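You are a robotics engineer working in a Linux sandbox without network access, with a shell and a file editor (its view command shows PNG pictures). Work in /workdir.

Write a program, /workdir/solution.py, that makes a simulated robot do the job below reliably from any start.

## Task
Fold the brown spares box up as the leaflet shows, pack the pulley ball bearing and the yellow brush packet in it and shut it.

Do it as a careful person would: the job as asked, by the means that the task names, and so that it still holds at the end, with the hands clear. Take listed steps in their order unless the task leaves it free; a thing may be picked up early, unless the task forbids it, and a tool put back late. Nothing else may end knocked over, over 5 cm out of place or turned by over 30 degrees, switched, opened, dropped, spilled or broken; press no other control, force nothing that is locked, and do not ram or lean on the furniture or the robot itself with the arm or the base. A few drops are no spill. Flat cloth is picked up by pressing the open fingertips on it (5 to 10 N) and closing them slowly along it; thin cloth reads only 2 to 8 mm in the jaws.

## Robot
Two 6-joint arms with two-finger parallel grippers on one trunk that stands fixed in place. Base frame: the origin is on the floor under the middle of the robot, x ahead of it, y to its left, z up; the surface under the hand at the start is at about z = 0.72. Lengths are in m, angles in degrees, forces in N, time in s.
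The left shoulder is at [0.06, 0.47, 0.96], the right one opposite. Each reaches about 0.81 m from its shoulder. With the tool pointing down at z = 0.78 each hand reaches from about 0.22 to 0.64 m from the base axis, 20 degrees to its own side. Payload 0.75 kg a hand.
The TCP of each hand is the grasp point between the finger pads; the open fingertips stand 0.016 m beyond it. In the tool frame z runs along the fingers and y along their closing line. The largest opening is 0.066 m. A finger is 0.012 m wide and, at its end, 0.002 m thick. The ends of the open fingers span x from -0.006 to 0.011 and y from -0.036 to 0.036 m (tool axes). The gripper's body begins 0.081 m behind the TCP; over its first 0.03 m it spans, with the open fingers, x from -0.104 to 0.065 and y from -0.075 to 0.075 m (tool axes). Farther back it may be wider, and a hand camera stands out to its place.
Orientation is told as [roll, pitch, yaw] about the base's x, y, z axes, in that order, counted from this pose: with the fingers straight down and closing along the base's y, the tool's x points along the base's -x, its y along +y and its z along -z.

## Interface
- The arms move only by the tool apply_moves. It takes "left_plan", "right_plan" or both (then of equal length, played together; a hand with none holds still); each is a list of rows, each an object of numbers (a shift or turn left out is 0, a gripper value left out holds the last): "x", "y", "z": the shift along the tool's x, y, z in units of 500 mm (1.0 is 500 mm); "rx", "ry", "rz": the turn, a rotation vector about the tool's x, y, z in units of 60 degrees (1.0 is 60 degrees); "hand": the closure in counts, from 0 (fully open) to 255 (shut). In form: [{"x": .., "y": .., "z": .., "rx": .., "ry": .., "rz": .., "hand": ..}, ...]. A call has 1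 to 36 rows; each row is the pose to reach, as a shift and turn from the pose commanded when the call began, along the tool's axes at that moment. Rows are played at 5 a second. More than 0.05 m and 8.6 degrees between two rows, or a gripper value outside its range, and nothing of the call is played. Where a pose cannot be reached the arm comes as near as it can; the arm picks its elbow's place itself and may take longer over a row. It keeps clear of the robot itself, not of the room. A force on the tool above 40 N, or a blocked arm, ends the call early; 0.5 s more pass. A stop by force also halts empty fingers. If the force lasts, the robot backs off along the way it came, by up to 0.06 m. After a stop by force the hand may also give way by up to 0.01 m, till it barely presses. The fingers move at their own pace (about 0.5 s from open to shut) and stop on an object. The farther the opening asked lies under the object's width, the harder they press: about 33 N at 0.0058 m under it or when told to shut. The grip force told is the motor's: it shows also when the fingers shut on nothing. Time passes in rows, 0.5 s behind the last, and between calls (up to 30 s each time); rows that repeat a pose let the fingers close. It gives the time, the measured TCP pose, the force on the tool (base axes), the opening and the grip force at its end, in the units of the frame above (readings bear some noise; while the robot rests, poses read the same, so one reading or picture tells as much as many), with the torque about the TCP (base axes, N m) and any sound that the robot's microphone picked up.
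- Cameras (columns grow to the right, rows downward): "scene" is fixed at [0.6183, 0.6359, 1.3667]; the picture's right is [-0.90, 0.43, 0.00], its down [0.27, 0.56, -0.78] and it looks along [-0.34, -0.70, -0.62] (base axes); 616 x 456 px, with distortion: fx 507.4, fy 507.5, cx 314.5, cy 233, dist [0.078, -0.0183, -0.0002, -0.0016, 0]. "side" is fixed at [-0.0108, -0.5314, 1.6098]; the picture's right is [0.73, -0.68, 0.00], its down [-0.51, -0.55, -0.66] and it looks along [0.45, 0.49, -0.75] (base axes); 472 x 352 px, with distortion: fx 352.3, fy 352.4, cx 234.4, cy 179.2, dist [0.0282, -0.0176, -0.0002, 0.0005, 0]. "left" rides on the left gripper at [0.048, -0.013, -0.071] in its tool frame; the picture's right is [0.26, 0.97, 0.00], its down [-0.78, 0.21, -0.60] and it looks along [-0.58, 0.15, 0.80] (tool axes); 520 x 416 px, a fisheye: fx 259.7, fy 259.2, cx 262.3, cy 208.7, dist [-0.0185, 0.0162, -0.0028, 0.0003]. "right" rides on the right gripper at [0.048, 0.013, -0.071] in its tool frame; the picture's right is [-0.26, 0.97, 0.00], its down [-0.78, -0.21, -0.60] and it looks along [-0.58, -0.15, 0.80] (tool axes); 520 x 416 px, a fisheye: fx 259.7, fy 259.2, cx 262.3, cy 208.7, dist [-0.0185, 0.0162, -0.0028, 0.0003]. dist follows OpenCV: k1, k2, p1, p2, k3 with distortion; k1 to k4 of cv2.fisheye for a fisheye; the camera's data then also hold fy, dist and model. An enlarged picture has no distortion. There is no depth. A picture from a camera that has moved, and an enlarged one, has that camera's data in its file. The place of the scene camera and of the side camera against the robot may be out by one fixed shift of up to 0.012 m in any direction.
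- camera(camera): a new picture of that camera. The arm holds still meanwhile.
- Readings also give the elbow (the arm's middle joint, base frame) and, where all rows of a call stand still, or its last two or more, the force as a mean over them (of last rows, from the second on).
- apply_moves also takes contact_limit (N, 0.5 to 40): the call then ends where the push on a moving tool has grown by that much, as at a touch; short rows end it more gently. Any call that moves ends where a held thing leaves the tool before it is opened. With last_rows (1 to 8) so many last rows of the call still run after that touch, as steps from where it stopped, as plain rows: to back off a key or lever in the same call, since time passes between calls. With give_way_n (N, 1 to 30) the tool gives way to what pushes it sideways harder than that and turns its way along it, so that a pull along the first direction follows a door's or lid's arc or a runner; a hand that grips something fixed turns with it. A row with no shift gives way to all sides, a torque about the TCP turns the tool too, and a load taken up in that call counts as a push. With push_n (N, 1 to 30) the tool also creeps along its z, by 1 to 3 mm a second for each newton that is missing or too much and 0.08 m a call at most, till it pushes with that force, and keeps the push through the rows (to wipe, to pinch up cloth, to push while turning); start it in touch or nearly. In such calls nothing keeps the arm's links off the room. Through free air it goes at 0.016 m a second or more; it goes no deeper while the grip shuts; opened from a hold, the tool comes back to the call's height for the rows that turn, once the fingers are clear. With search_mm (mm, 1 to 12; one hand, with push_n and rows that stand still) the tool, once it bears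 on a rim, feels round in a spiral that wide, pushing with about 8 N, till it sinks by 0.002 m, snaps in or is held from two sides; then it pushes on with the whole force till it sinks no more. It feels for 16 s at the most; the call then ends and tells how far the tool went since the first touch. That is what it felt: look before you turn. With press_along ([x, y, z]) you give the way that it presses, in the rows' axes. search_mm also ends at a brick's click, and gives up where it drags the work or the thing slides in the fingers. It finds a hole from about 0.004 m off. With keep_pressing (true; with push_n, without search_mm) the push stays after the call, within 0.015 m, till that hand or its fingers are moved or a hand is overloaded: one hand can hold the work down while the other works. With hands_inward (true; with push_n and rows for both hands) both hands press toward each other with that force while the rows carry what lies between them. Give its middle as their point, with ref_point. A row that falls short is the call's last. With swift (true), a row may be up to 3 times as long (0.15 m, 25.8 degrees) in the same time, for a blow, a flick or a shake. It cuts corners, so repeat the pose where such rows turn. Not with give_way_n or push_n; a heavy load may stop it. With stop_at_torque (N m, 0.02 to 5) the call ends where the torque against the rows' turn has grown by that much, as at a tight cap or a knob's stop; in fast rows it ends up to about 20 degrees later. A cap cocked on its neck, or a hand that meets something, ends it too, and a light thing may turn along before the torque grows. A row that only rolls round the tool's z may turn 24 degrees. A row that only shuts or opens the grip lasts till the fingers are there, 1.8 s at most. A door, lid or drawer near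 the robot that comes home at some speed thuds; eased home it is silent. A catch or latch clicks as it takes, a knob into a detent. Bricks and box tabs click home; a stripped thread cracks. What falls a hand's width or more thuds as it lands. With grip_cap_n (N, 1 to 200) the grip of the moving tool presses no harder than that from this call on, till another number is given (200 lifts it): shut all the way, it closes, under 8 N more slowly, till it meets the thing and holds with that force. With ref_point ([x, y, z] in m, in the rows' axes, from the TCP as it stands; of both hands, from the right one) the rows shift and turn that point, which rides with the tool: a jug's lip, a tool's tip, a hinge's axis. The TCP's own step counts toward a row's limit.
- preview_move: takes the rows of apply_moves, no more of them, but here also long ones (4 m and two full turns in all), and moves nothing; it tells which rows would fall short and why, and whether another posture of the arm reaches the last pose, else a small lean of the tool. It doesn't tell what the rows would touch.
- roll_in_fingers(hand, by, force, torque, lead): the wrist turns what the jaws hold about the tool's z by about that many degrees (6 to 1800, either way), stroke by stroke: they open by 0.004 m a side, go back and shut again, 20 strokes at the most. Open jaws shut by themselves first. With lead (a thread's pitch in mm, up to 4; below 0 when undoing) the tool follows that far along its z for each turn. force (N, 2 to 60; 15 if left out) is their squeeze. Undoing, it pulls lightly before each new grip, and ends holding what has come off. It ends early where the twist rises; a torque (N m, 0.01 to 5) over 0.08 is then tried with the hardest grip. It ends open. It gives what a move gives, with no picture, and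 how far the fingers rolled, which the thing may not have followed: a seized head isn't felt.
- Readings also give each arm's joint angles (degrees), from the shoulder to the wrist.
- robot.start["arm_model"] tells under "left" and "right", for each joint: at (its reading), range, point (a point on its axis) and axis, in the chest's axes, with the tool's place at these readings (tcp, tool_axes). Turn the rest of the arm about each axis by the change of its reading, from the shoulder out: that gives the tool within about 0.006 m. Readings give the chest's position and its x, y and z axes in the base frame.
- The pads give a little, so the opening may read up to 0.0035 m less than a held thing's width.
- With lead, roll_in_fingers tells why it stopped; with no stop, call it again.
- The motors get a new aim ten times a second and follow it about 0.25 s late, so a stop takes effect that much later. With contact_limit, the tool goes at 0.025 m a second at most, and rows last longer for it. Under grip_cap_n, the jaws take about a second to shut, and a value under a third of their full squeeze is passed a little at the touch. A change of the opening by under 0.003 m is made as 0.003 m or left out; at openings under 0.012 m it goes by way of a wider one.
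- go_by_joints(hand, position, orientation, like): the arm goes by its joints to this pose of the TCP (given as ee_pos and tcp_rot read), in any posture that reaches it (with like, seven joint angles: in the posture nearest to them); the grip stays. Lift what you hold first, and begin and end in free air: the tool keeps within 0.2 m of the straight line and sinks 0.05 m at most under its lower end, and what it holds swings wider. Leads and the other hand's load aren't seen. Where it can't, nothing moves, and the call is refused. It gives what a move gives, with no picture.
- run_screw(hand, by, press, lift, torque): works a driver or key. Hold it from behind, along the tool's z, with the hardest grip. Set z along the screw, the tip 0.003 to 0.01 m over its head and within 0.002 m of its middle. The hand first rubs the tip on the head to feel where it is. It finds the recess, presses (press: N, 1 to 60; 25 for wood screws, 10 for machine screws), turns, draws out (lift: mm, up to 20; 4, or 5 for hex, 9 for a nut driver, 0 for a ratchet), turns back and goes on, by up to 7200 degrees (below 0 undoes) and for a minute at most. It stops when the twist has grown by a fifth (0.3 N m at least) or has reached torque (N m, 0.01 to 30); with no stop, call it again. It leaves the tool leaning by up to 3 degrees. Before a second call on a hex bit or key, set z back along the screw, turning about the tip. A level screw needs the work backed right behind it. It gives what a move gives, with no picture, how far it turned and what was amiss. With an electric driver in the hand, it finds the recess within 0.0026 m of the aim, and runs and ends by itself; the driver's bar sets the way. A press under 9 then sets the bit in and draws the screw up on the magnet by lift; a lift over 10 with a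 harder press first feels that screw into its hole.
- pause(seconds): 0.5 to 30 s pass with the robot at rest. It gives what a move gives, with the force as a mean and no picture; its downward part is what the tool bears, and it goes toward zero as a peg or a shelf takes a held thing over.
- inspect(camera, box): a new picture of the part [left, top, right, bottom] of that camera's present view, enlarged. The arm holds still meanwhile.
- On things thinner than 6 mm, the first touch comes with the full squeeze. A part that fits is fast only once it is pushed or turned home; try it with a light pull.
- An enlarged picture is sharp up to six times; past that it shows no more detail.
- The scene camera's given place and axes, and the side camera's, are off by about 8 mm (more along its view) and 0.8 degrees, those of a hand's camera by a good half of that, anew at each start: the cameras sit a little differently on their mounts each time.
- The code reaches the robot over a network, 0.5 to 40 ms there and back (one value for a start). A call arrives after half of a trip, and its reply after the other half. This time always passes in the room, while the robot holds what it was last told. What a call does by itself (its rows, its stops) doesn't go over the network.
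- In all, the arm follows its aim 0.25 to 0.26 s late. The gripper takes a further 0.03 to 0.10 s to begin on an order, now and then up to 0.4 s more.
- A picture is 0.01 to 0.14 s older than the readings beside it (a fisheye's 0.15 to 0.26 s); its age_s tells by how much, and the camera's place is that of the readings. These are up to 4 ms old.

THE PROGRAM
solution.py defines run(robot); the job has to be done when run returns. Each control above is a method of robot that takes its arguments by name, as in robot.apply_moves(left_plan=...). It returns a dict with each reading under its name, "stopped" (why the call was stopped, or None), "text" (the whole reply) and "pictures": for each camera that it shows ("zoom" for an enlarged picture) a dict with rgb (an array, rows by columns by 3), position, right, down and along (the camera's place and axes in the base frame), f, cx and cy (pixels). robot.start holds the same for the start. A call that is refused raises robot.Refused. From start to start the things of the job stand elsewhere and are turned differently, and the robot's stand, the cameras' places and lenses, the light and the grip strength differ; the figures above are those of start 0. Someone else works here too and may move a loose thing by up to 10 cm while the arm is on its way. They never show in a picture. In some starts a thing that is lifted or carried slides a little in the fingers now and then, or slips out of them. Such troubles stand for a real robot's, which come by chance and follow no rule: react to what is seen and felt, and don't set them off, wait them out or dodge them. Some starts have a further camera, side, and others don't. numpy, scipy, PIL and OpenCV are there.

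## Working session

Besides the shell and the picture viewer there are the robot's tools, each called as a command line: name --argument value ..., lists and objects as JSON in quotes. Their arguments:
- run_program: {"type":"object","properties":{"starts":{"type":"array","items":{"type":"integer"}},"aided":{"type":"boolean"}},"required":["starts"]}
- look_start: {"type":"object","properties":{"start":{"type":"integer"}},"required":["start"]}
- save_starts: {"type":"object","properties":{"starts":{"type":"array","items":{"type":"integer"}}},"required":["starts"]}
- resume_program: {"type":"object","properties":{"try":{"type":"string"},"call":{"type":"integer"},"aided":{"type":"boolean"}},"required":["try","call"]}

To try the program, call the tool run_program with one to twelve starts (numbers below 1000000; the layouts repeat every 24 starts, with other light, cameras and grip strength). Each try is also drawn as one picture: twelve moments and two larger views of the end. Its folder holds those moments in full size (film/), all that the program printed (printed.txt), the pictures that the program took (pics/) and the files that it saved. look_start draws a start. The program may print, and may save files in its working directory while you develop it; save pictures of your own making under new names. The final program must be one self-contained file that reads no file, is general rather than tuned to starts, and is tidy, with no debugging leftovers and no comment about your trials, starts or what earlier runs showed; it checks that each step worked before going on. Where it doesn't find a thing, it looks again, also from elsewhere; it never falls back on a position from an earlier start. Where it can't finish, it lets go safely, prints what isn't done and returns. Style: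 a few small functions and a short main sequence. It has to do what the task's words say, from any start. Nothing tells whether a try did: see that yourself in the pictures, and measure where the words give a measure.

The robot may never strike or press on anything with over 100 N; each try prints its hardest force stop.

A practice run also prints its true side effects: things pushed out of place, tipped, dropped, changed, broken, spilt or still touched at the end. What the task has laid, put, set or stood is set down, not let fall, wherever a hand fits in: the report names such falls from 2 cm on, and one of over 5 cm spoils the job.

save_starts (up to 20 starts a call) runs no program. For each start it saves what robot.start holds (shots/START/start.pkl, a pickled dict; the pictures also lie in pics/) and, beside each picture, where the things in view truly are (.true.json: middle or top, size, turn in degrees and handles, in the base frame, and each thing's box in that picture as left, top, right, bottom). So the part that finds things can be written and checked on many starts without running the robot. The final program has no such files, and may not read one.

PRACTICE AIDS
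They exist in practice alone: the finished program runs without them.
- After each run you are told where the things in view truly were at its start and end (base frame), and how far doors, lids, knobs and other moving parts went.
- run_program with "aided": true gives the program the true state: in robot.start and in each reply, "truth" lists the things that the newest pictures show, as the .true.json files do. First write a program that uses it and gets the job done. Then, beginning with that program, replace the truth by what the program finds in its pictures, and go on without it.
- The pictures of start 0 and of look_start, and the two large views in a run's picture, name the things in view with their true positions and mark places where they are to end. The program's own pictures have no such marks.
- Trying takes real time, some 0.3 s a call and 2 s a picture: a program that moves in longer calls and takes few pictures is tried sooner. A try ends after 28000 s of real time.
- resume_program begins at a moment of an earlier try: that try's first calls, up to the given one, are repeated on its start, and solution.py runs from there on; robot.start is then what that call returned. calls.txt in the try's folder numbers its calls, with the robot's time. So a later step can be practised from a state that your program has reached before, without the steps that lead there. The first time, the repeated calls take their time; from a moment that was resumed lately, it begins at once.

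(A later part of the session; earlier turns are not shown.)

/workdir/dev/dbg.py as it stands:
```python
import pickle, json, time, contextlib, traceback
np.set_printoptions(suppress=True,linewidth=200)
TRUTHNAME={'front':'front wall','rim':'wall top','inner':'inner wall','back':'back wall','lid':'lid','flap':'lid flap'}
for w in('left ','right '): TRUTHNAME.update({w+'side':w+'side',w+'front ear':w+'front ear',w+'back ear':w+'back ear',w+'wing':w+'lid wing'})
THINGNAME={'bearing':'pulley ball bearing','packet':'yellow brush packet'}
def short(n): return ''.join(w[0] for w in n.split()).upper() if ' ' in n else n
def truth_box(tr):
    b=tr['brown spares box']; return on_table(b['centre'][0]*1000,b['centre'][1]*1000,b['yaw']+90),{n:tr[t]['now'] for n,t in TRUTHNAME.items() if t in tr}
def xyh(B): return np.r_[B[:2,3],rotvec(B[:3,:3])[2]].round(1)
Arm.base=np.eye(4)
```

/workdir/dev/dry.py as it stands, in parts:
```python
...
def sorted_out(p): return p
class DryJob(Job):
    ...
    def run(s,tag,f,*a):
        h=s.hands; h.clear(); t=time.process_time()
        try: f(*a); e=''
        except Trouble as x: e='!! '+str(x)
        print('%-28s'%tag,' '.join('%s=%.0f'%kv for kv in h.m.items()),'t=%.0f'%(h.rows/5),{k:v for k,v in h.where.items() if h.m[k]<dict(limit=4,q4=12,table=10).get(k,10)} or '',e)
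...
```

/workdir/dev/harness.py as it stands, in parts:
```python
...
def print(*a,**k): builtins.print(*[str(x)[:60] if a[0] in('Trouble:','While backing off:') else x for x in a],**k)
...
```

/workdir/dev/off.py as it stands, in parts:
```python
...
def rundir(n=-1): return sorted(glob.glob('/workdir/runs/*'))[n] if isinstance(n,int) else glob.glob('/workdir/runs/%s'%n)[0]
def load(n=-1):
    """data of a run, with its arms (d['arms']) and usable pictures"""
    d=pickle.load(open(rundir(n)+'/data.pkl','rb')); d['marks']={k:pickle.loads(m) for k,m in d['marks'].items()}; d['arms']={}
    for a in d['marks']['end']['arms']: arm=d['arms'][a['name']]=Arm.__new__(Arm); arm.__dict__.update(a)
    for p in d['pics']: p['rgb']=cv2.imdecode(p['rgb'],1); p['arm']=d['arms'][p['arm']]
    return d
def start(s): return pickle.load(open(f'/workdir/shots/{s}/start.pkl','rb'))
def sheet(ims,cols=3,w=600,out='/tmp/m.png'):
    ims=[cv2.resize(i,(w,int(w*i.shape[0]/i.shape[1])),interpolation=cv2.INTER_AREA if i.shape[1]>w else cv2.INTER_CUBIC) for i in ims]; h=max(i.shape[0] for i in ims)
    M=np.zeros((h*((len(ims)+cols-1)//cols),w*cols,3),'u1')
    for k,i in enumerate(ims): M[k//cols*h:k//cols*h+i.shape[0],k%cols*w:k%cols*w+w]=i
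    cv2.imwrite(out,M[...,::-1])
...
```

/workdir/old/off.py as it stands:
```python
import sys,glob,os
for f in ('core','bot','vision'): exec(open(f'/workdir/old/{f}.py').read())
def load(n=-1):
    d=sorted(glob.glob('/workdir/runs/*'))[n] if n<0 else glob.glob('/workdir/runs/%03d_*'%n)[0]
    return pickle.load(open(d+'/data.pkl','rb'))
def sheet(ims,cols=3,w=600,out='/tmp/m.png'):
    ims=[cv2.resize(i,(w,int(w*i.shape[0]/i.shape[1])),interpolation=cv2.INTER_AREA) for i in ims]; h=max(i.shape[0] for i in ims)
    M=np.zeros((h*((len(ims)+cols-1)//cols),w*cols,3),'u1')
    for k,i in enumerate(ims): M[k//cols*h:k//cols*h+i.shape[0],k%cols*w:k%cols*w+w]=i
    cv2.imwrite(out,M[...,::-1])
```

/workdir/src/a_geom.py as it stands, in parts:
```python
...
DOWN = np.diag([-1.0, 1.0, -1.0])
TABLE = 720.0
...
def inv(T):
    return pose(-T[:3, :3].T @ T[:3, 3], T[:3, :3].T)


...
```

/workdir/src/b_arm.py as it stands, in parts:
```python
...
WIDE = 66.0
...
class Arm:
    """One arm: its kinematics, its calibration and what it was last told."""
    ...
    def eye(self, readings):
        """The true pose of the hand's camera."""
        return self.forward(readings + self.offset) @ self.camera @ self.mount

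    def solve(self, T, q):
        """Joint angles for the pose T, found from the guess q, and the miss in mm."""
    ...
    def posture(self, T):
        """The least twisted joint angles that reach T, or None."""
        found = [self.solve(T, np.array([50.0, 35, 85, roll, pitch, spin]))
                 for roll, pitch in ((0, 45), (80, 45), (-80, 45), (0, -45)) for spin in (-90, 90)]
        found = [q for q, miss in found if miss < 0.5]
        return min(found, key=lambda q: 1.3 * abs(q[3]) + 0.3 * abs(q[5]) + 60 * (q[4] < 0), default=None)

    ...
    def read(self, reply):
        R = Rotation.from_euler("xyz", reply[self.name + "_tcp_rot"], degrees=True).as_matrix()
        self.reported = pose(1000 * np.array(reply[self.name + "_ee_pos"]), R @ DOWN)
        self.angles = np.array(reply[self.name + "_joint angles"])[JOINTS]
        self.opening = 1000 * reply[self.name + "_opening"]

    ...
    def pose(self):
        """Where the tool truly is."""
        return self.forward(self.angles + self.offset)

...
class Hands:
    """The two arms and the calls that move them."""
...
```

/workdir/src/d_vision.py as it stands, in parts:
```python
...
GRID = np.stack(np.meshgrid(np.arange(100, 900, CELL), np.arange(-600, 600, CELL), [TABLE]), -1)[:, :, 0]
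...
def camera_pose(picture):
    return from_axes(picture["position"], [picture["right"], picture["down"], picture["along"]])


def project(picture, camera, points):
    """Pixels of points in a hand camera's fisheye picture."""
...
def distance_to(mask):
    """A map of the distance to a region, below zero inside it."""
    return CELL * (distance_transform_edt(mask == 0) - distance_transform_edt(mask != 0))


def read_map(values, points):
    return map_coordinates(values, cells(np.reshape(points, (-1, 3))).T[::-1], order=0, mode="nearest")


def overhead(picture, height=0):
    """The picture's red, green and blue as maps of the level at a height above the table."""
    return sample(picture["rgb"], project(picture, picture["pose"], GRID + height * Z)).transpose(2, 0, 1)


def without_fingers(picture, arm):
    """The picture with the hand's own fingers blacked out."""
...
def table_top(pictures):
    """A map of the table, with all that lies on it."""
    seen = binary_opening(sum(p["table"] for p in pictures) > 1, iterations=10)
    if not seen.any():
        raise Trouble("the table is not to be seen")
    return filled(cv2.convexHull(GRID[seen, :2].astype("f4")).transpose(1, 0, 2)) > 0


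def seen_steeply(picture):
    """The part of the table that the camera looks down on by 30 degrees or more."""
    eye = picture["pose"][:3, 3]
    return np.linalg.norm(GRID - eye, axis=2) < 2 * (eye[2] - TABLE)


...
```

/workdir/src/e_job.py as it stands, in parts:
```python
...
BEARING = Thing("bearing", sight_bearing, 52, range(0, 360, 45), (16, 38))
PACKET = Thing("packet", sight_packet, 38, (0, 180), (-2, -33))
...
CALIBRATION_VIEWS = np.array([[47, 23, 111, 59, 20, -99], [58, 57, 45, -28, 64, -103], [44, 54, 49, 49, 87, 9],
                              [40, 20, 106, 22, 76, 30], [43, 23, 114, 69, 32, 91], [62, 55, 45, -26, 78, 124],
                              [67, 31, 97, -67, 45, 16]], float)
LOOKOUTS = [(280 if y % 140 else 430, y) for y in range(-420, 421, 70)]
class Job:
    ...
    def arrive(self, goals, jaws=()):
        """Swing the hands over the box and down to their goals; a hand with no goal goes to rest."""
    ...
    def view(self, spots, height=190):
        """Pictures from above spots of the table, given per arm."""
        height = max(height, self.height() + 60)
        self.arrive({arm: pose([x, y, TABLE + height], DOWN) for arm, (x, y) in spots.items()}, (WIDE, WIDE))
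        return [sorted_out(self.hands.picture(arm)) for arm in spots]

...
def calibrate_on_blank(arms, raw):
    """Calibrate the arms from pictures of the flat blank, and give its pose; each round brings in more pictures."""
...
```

View /workdir/runs/079_start115/film.png

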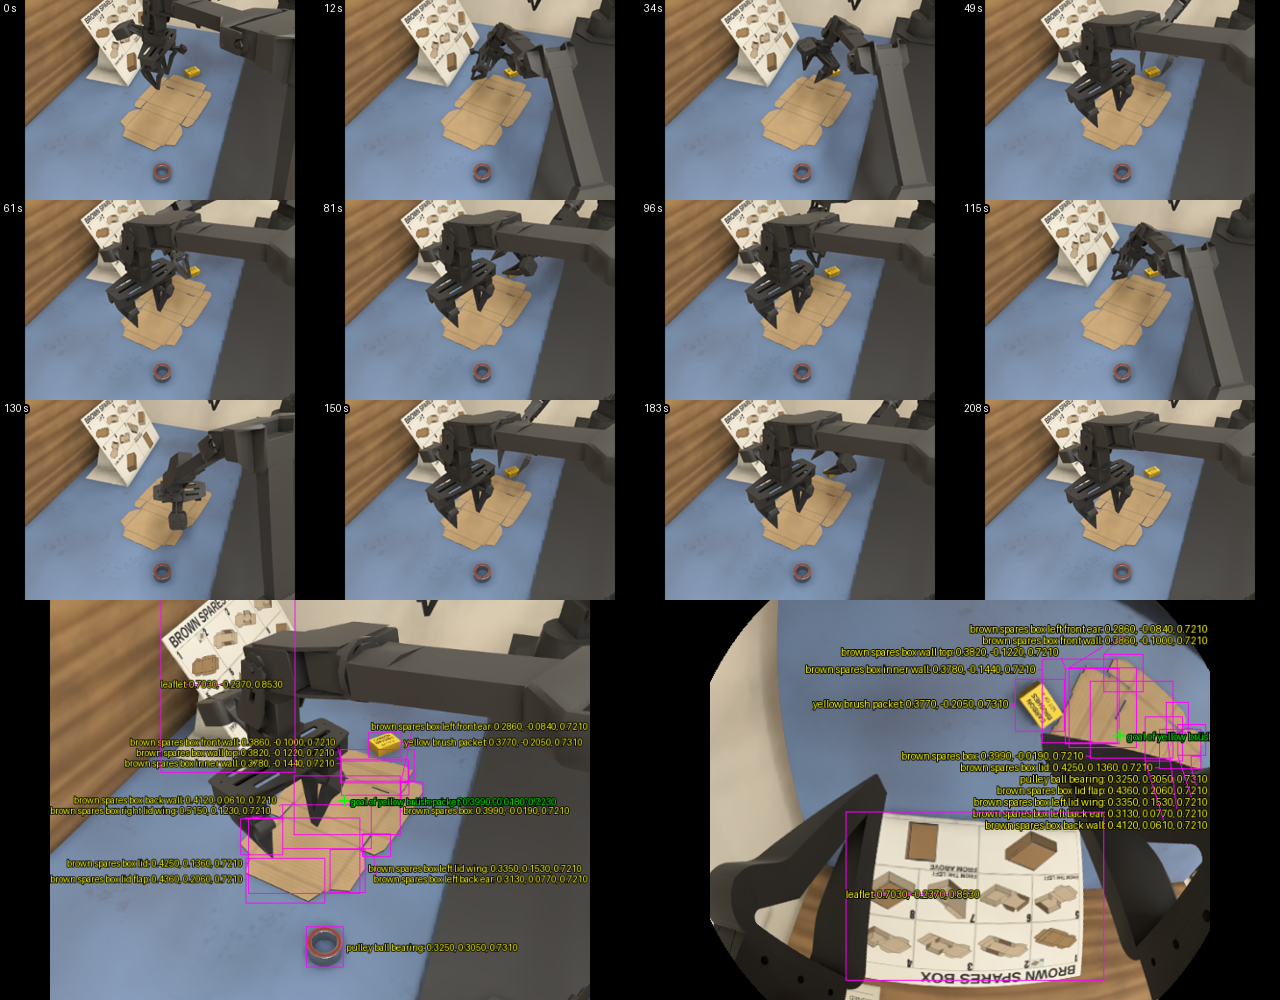

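```bash
cd /workdir && ls shots | tr '\n' ' '; cat > /tmp/reach.py <<'E'
exec(open('/workdir/dev/off.py').read())
for sn in (0,5):
  st=start(sn); arms=[Arm(st,'left'),Arm(st,'right')]
  for h in (190,):
    for a in arms:
        print(sn,a.name,h)
        for y in range(-70,421,35):
            y=y*a.side
            print('%5d'%y,' '.join('%d:%s'%(x,'ok' if a.posture(pose([x,y,TABLE+h],DOWN)) is not None else '--') for x in (270,280,330,380,400,415,430,460)))
E
python /tmp/reach.py 2>&1 | head -34; cat runs/079_start115/pics/063_right.json
```

```text
0 1 10 11 12 13 14 15 16 17 18 19 2 20 21 22 23 3 4 5 6 7 8 9 0 left 190
  -70 270:ok 280:ok 330:-- 380:-- 400:-- 415:-- 430:-- 460:--
  -35 270:ok 280:ok 330:ok 380:-- 400:-- 415:-- 430:-- 460:--
    0 270:ok 280:ok 330:ok 380:ok 400:ok 415:-- 430:-- 460:--
   35 270:ok 280:ok 330:ok 380:ok 400:ok 415:ok 430:ok 460:--
   70 270:ok 280:ok 330:ok 380:ok 400:ok 415:ok 430:ok 460:ok
  105 270:ok 280:ok 330:ok 380:ok 400:ok 415:ok 430:ok 460:ok
  140 270:ok 280:ok 330:ok 380:ok 400:ok 415:ok 430:ok 460:ok
  175 270:ok 280:ok 330:ok 380:ok 400:ok 415:ok 430:ok 460:ok
  210 270:ok 280:ok 330:ok 380:ok 400:ok 415:ok 430:ok 460:ok
  245 270:ok 280:ok 330:ok 380:ok 400:ok 415:ok 430:ok 460:ok
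  280 270:ok 280:ok 330:ok 380:ok 400:ok 415:ok 430:ok 460:ok
  315 270:ok 280:ok 330:ok 380:ok 400:ok 415:ok 430:ok 460:ok
  350 270:ok 280:ok 330:ok 380:ok 400:ok 415:ok 430:ok 460:ok
  385 270:ok 280:ok 330:ok 380:ok 400:ok 415:ok 430:ok 460:ok
  420 270:ok 280:ok 330:ok 380:ok 400:ok 415:ok 430:ok 460:ok
0 right 190
   70 270:ok 280:ok 330:-- 380:-- 400:-- 415:-- 430:-- 460:--
   35 270:ok 280:ok 330:ok 380:-- 400:-- 415:-- 430:-- 460:--
    0 270:ok 280:ok 330:ok 380:ok 400:ok 415:-- 430:-- 460:--
  -35 270:ok 280:ok 330:ok 380:ok 400:ok 415:ok 430:ok 460:--
  -70 270:ok 280:ok 330:ok 380:ok 400:ok 415:ok 430:ok 460:ok
 -105 270:ok 280:ok 330:ok 380:ok 400:ok 415:ok 430:ok 460:ok
 -140 270:ok 280:ok 330:ok 380:ok 400:ok 415:ok 430:ok 460:ok
 -175 270:ok 280:ok 330:ok 380:ok 400:ok 415:ok 430:ok 460:ok
 -210 270:ok 280:ok 330:ok 380:ok 400:ok 415:ok 430:ok 460:ok
 -245 270:ok 280:ok 330:ok 380:ok 400:ok 415:ok 430:ok 460:ok
 -280 270:ok 280:ok 330:ok 380:ok 400:ok 415:ok 430:ok 460:ok
 -315 270:ok 280:ok 330:ok 380:ok 400:ok 415:ok 430:ok 460:ok
 -350 270:ok 280:ok 330:ok 380:ok 400:ok 415:ok 430:ok 460:ok
 -385 270:ok 280:ok 330:ok 380:ok 400:ok 415:ok 430:ok 460:ok
 -420 270:ok 280:ok 330:ok 380:ok 400:ok 415:ok 430:ok 460:ok
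5 left 190
  -70 270:ok 280:ok 330:-- 380:-- 400:-- 415:-- 430:-- 460:--
{"position": [0.3376, -0.0078, 0.9853], "right": [0.3019, 0.9525, 0.0416], "down": [0.7923, -0.2749, 0.5447], "along": [0.5303, -0.1315, -0.8377], "f": 259.7, "cx": 262.3, "cy": 208.7, "fy": 259.2, "dist": [-0.0185, 0.0162, -0.0028, 0.0003], "model": "fisheye", "age_s": 0.23}
```

save_starts --starts '[115]'

```text
shots/115: start.pkl, pics/000_scene.true.json, pics/000_right.true.json, pics/000_left.true.json, pics/000_side.true.json
```

```bash
cd /workdir && cat dev/dry.py
```

```text
exec(open('/workdir/dev/off.py').read()); exec(open('/workdir/dev/clear.py').read())
_cmd=Arm.command
def _c(self,q,force):
    T=_cmd(self,q,force); return (q.copy(),T)
Arm.command=_c
LEAFS=((435,-228,-73),(500,-220,-80),(550,-210,-93),(585,-50,-85),(590,-115,-94),(615,10,-90),(600,60,-46))
LEAF=[inv(on_table(*c)) for c in LEAFS]
def leaflet(P):
    out=[]
    for T in LEAF:
        p=apply(T,P); out.append(np.sqrt(np.maximum(-p[:,0],0)**2+np.maximum((0.36*p[:,2]-p[:,1])*.94,0)**2+np.maximum(p[:,2]-265,0)**2).min())
    return min(out)
class DryHands(Hands):
    def __init__(s,job):
        st=start(3); s.job=job; s.left,s.right=s.arms=Arm(st,'left'),Arm(st,'right'); s.clear(); s.every=3; s.clicks=0; s.held=1.7
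        for a in s.arms: a.angles=PARK.copy(); a.reset(None); a.sent=(PARK,None); a.unsure=False
    def clear(s): s.m=dict(hands=999,platform=999,leaflet=999,limit=999,q4=999,table=999,card=999,transit=999); s.rows=0; s.where={}; s.transit=False
    def wait(s,t): s.rows+=5*t
    def picture(s,arm): s.rows+=4
    def low(s,k,v,a):
        if v<s.m[k]: s.m[k]=v; s.where[k]=(a.name[0],round(s.rows/5),a.forward(a.angles)[:3,3].round().tolist())
    def play(s,commands,carrying=False,**kw):
        if not any(commands.values()): return
        n=max(map(len,commands.values())); s.rows+=n+3; s.clicks+=1
        for i in sorted(set(range(0,n,s.every))|{n-1}):
            for a,c in commands.items():
                if c: a.sent=c[min(i,len(c)-1)]; a.angles=a.sent[0]; a.opening=a.jaws or s.held
            C=[cloud(a,a.angles,a.jaws) for a in s.arms]; A=[np.vstack(c) for c in C]
            s.low('hands',dist(A[0][::2],A[1][::2]),s.left); card=card_cloud(s.job.box,s.job.angles) if s.job.angles else []
            for a,P,c in zip(s.arms,A,C):
                if a not in commands: continue
                s.low('platform',platform(P),a); s.low('leaflet',leaflet(P),a); s.low('limit',margin(a,a.angles),a)
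                s.low('table',c[1][:,2].min()-720,a); s.low('card',dist(card,c[1]),a)
                if s.transit: s.low('transit',dist(card,c[0]),a)
                if a.goal[2,3]<760: s.low('q4',abs(a.angles[4]),a)
def sorted_out(p): return p
class DryJob(Job):
    def __init__(s,box,bearing=(393,183),packet=(416,-233,-55),leaves=LEAFS[1:]):
        s.box=on_table(*box); s.angles={}; s.bends={}; s.hands=DryHands(s); s.flush=False; s.things={BEARING:on_table(*bearing),PACKET:on_table(*packet)}
        s.top=GRID[...,0]>200; s.room=distance_to(filled(np.array([apply(on_table(*c),[[0,0,0],[400,0,0],[400,300,0],[0,300,0]]) for c in leaves])))
    def arrive(s,*a): s.hands.transit=True; Job.arrive(s,*a); s.hands.transit=False
    def look(s,changed=()):
        s.angles={**dict.fromkeys(changed,-10),**s.angles}
        x,y=np.clip(blank_shape(s.box,s.angles).mean((0,1))[:2],(300,-60),(385,75)); s.view({a:(x-10,y+a.side*115) for a in s.hands.arms})
    def spot(s,*a): return True
    def run(s,tag,f,*a):
        h=s.hands; h.clear(); t=time.process_time()
        try: f(*a); e=''
        except Trouble as x: e='!! '+str(x)
        print('%-28s'%tag,' '.join('%s=%.0f'%kv for kv in h.m.items()),'t=%.0f'%(h.rows/5),{k:v for k,v in h.where.items() if h.m[k]<dict(limit=4,q4=12,table=10).get(k,10)} or '',e)
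    def step(s,st):
        s.hands.held=st.subject.width if isinstance(st.subject,Thing) else 1.7
        if st.done(s,st.subject): return
        if st.place is not None and apart(s.box,st.place)>18: s.run('  bring',bring_box,s,st.place)
        def go():
            st.act(s,st.subject)
            if st.subject=='front': s.angles.update(rim=14,inner=14)
            s.find(st.subject) if isinstance(st.subject,Thing) else s.look(st.creases)
        s.run(st.what,go)
Stroke.tip=lambda s: apply(inv(s.frame)@s.arm.goal,FINGERTIP+s.finger*s.opening/2*Y)[::2]
```

```bash
cd /workdir && cat > dev/replay.py <<'E'
exec(open('/workdir/dev/off.py').read())
def rawpics(run,st):
    """hand pictures of a clean run, as Hands.picture gives them (in order)"""
    arms={n:Arm(st,n) for n in('left','right')}; out=[]; k={'left':0,'right':0}
    for f in sorted(glob.glob(rundir(run)+'/pics/*.json'),key=lambda f:int(os.path.basename(f).split('_')[0])):
        n,name=os.path.basename(f)[:-5].split('_')
        if n=='000' or name not in arms: continue
        p=json.load(open(f)); p['rgb']=cv2.imread(f[:-5]+'.png')[...,::-1].copy(); a=arms[name]; a.opening=66
        T=camera_pose(p)@inv(a.camera)
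        q=a.solve(T,CALIBRATION_VIEWS[k[name]])[0] if k[name]<7 else a.posture(T); k[name]+=1
        out.append(dict(without_fingers(p,a),arm=a,readings=q,n=n))
    return list(arms.values()),out
E
cat > /tmp/t.py <<'E'
exec(open('/workdir/dev/replay.py').read())
arms,raw=rawpics('079_start115',start(115)); R=raw[:14]
box=calibrate_on_blank(arms,R); print(xyh(box))
P=[sorted_out(p) for p in raw[:15]]; top=table_top(P[:14])
for th,tr in((BEARING,(325,305)),(PACKET,(377,-205))):
    for p in P:
        c,T=th.sight(p,top&seen_steeply(p)); pt=np.array([*tr,742.])
        print(th.name,p['n'],p['arm'].name,'%.2f'%c,T[:2,3].round(),'px',project(p,p['pose'],pt).round(),'steep',read_map(1*seen_steeply(p),pt),'top',read_map(1*top,pt))
sheet([p['rgb'] for p in R[:7]]+[np.uint8(top[::-1,::-1].T[...,None].repeat(3,2)*255)],4,400)
E
python /tmp/t.py
```

```text
[399.9 -22.2  80.3]
bearing 006 left 0.11 [ 373. -117.] px [ 273. -186.] steep [1] top [1]
bearing 010 left 0.12 [158. 133.] px [-73. 213.] steep [1] top [1]
bearing 014 left 0.18 [ 371. -219.] px [656. 168.] steep [1] top [1]
bearing 017 left 0.44 [327. 302.] px [354. 264.] steep [1] top [1]
bearing 021 left 0.15 [193. 202.] px [135. 432.] steep [1] top [1]
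bearing 025 left 0.10 [ 648. -158.] px [408. 292.] steep [0] top [1]
bearing 029 left 0.21 [ 339. -170.] px [ 118. -159.] steep [1] top [1]
bearing 034 right 0.12 [191.  -2.] px [299. 217.] steep [0] top [1]
bearing 038 right 0.12 [ 497. -241.] px [100. 371.] steep [1] top [1]
bearing 042 right 0.10 [208.  70.] px [374. 199.] steep [1] top [1]
bearing 045 right 0.20 [ 380. -201.] px [591. 183.] steep [0] top [1]
bearing 049 right 0.18 [ 389. -207.] px [199. -67.] steep [0] top [1]
bearing 053 right 0.07 [ 467. -102.] px [ 268. -186.] steep [1] top [1]
bearing 057 right 0.07 [370.  37.] px [366. 345.] steep [0] top [1]
bearing 063 right 0.19 [ 363. -212.] px [518.  26.] steep [1] top [1]
packet 006 left 0.00 [ 100. -600.] px [227. 179.] steep [0] top [1]
packet 010 left 0.00 [ 100. -600.] px [369. 322.] steep [1] top [1]
packet 014 left 1.06 [ 376. -208.] px [215. 222.] steep [1] top [1]
packet 017 left 0.00 [ 100. -600.] px [-28. 199.] steep [1] top [1]
packet 021 left 0.00 [ 100. -600.] px [290. -31.] steep [1] top [1]
packet 025 left 0.00 [ 100. -600.] px [ 246. -186.] steep [1] top [1]
packet 029 left 0.38 [ 374. -198.] px [155. 292.] steep [1] top [1]
packet 034 right 0.00 [ 100. -600.] px [ 167. -175.] steep [1] top [1]
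packet 038 right 0.00 [ 100. -600.] px [532. 218.] steep [1] top [1]
packet 042 right 0.00 [ 100. -600.] px [-76. 213.] steep [1] top [1]
packet 045 right 1.09 [ 377. -208.] px [292. 296.] steep [1] top [1]
packet 049 right 0.27 [ 379. -210.] px [416. 339.] steep [1] top [1]
packet 053 right 0.00 [ 100. -600.] px [125. 242.] steep [1] top [1]
packet 057 right 0.00 [ 100. -600.] px [ 437. -137.] steep [1] top [1]
packet 063 right 1.03 [ 378. -208.] px [ 99. 145.] steep [1] top [1]
```

View /tmp/m.png

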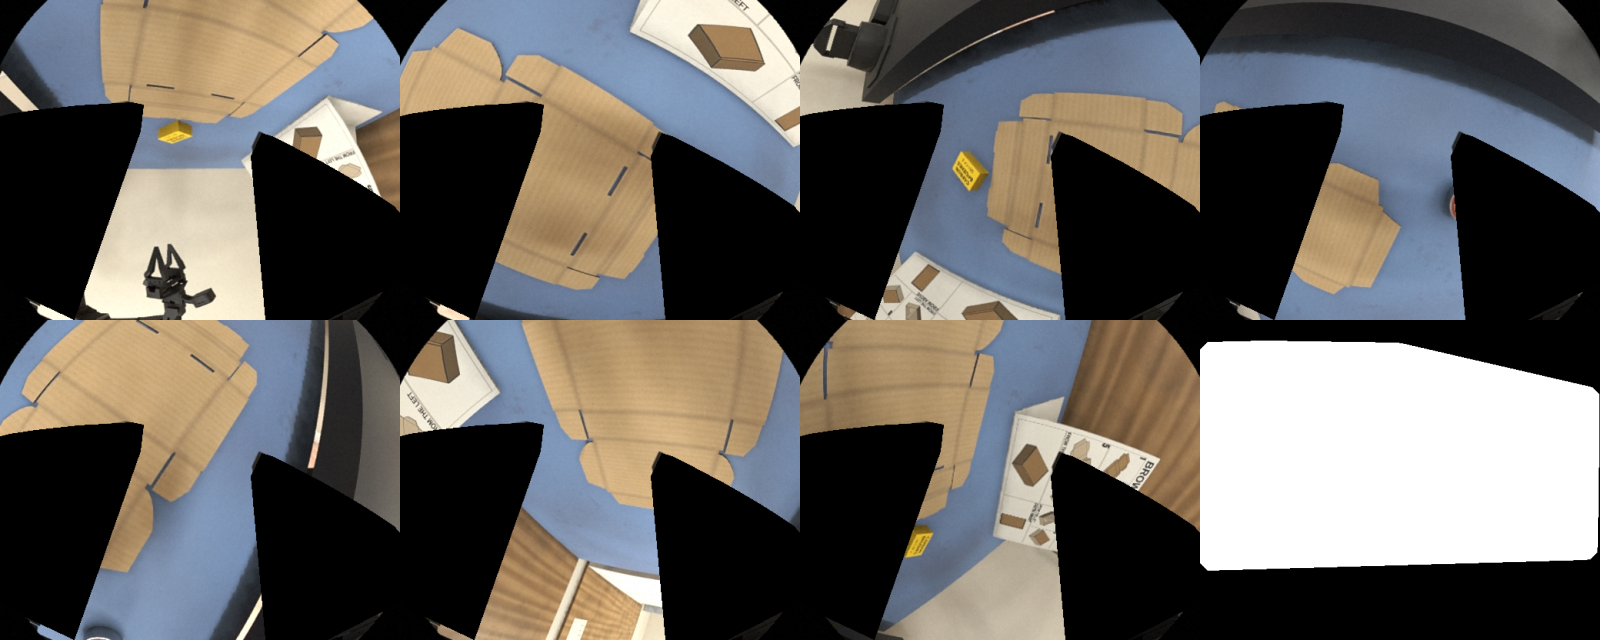

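```bash
cd /workdir && python - <<'E'
p='src/e_job.py'
s=open(p).read()
old='''        """Pictures from above spots of the table, given per arm."""
        height = max(height, self.height() + 60)
        self.arrive({arm: pose([x, y, TABLE + height], DOWN) for arm, (x, y) in spots.items()}, (WIDE, WIDE))
'''
new='''        """Pictures from above spots of the table, given per arm, or from as near to them as it reaches."""
        height, goals = max(height, self.height() + 60), {}
        for arm, (x, y) in spots.items():
            for back in range(0, 150, 30):
                goals[arm] = pose([x - back, y, TABLE + height], DOWN)
                if arm.posture(goals[arm]) is not None:
                    break
        self.arrive(goals, (WIDE, WIDE))
'''
assert old in s
open(p,'w').write(s.replace(old,new))
E
sed -n '46,85p' runs/079_start112/calls.txt | tr '\n' ';'; echo; ls runs/079_start112/pics/*.png | xargs -n1 basename | tr '\n' ' '
```

```text
46 84.8 s apply_moves;47 96.9 s apply_moves;48 97.9 s pause;49 97.9 s camera;50 100.1 s apply_moves;51 102.0 s apply_moves;52 104.9 s apply_moves;53 106.1 s apply_moves;54 107.6 s apply_moves;55 109.5 s apply_moves;56 110.7 s apply_moves;57 115.6 s apply_moves;58 116.6 s pause;59 116.6 s camera;60 119.7 s apply_moves;61 120.7 s pause;62 120.8 s camera;63 122.9 s apply_moves;64 125.2 s apply_moves;65 127.2 s apply_moves;66 128.3 s apply_moves;67 129.8 s apply_moves;68 131.7 s apply_moves;69 132.9 s apply_moves;70 134.2 s apply_moves;71 135.2 s pause;72 135.2 s camera;73 140.5 s apply_moves;74 142.6 s apply_moves;75 149.0 s apply_moves;76 150.9 s apply_moves;77 152.1 s apply_moves;78 155.8 s apply_moves;79 156.8 s pause;80 156.9 s camera;81 157.9 s pause;82 157.9 s camera;83 162.7 s apply_moves;84 165.0 s apply_moves;85 166.2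 s apply_moves;
000_left.png 000_right.png 000_scene.png 000_side.png 006_left.png 010_left.png 014_left.png 017_left.png 021_left.png 025_left.png 029_left.png 034_right.png 038_right.png 042_right.png 045_right.png 049_right.png 053_right.png 057_right.png 062_left.png 075_left.png 078_right.png 090_right.png 101_left.png 103_right.png 123_left.png 125_right.png 140_left.png 142_right.png 161_left.png 163_right.png 177_left.png 179_right.png 191_left.png 193_right.png 208_left.png 210_right.png 225_left.png 227_right.png 238_left.png 240_right.png 254_left.png 256_right.png 271_left.png 273_right.png 291_left.png 293_right.png 306_left.png 308_right.png 354_left.png 356_right.png 367_left.png 369_right.png 387_left.png 389_right.png 407_left.png 409_right.png 420_left.png 422_right.png 433_left.png 435_right.png 454_left.png 456_right.png 468_left.png 470_right.png 487_left.png 489_right.png 502_left.png 504_right.png 507_left.png 517_left.png 519_right.png 522_left.png 526_right.png 538_left.png 540_right.png 543_right.png 546_right.png 556_left.png 558_right.png 562_left.png 572_left.png 574_right.png 592_left.png 594_right.png 643_left.png 645_right.png 
```

```bash
cd /workdir && grep -n go_by runs/079_start112/calls.txt; sed -n '478,510p' runs/079_start112/calls.txt | tr '\n' ';'; python - <<'E'
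exec(open('/workdir/dev/off.py').read())
d='/workdir/runs/079_start112/pics/'
sheet([cv2.imread(d+n+'.png')[...,::-1] for n in('522_left','526_right','540_right','543_right','546_right','558_right')],3,500)
E
```

```text
1:1 1.3 s go_by_joints
2:2 2.6 s go_by_joints
304:304 643.0 s go_by_joints
305:305 643.9 s go_by_joints
480:480 974.8 s go_by_joints
481:481 975.7 s go_by_joints
478 972.7 s apply_moves;479 974.0 s apply_moves;480 974.8 s go_by_joints;481 975.7 s go_by_joints;482 976.4 s apply_moves;483 979.0 s apply_moves;484 980.0 s pause;485 980.0 s camera;486 981.0 s pause;487 981.0 s camera;488 984.3 s apply_moves;489 985.3 s pause;490 985.3 s camera;491 987.8 s apply_moves;492 988.9 s pause;493 988.9 s camera;494 991.0 s apply_moves;495 993.4 s apply_moves;496 999.3 s apply_moves;497 1000.5 s apply_moves;498 1002.0 s apply_moves;499 1003.9 s apply_moves;500 1005.1 s apply_moves;501 1008.1 s apply_moves;502 1009.1 s pause;503 1009.1 s camera;504 1010.1 s pause;505 1010.1 s camera;506 1013.3 s apply_moves;507 1014.3 s pause;508 1014.3 s camera;509 1021.0 s apply_moves;510 1022.5 s apply_moves;
```

View /tmp/m.png

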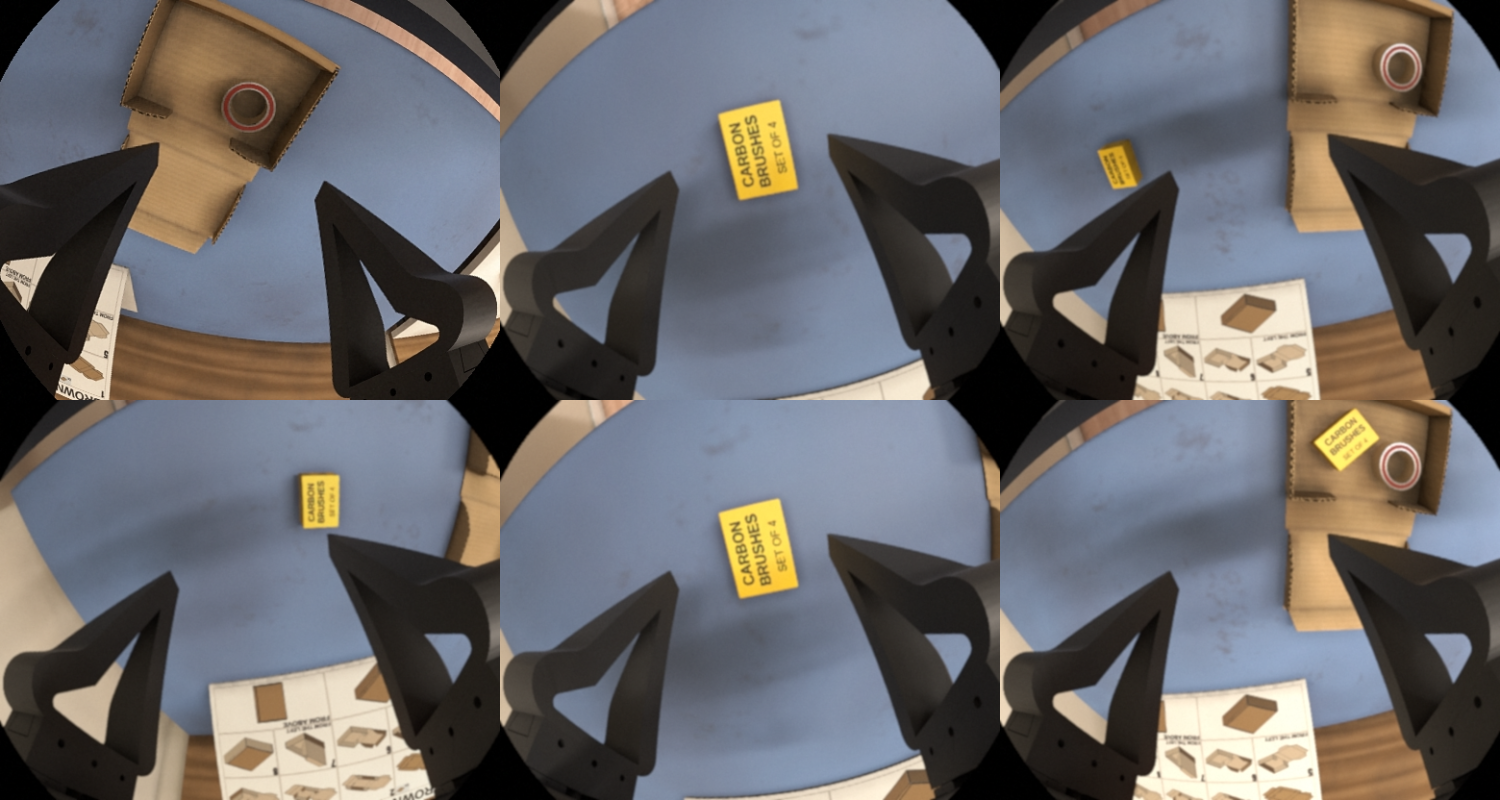

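```bash
cd /workdir && cat > /tmp/cov.py <<'E'
exec(open('/workdir/dev/dry.py').read())
st=start(3); j=DryJob((320,0,0)); h=j.hands; cnt=np.zeros(GRID.shape[:2],int)
for x,y in LOOKOUTS:
    arm=h.left if y>0 else h.right
    j.run('%d %d'%(x,y),j.view,{arm:(x,y)})
    p=dict(st['pictures'][arm.name]); w=np.zeros_like(p['rgb']); cv2.circle(w,(262,208),268,(255,255,255),-1); p['rgb']=w
    p=without_fingers(p,arm); p['pose']=arm.eye(arm.goal_q)
    vis=(overhead(p,22)[0]>200)&seen_steeply(p); cnt+=distance_to(vis)<-30
for x in range(640,180,-40): print('%4d'%x,''.join(str(min(9,read_map(cnt,np.array([x,y,0.]))[0])) for y in range(520,-521,-20)))
E
python /tmp/cov.py | cut -c1-130
```

```text
430 -420                     hands=526 platform=196 leaflet=48 limit=51 q4=999 table=268 card=999 transit=999 t=3  
280 -350                     hands=535 platform=101 leaflet=64 limit=44 q4=999 table=268 card=999 transit=999 t=3  
430 -280                     hands=469 platform=125 leaflet=27 limit=50 q4=999 table=268 card=999 transit=999 t=3  
280 -210                     hands=397 platform=101 leaflet=33 limit=51 q4=999 table=268 card=999 transit=999 t=3  
430 -140                     hands=332 platform=121 leaflet=38 limit=39 q4=999 table=268 card=999 transit=999 t=3  
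280 -70                      hands=260 platform=101 leaflet=56 limit=40 q4=999 table=268 card=999 transit=999 t=3  
430 0                        hands=193 platform=119 leaflet=161 limit=14 q4=999 table=268 card=999 transit=999 t=3  
280 70                       hands=211 platform=101 leaflet=72 limit=18 q4=999 table=268 card=999 transit=999 t=5  
430 140                      hands=264 platform=123 leaflet=123 limit=39 q4=999 table=268 card=999 transit=999 t=3  
280 210                      hands=334 platform=101 leaflet=144 limit=43 q4=999 table=268 card=999 transit=999 t=3  
430 280                      hands=401 platform=123 leaflet=152 limit=51 q4=999 table=268 card=999 transit=999 t=3  
280 350                      hands=476 platform=101 leaflet=152 limit=44 q4=999 table=268 card=999 transit=999 t=3  
430 420                      hands=539 platform=124 leaflet=152 limit=49 q4=999 table=268 card=999 transit=999 t=3  
 640 11112233222334322233321123332223442222343222233211111
 600 22222234333333433333221122322223333333423333342222222
 560 02222221333332133333211122322222233333223333322222221
 520 00222221133322113332211112122221223332122333212222210
 480 11233321123322123442323333133433324432222332112333211
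 440 33334444444445555444334433334553333345555555554443333
 400 23333444444344444434443343334334443444555455555433333
 360 22233333333222222322222221111222222233333334433333222
 320 11233432233232112323332232223334443432234233223433211
 280 22233333333333333334333333433333354333333333333333222
 240 22222333333333333322233332223333222333333333333332222
 200 12222221222222111111100000000000111111122222212222221
```

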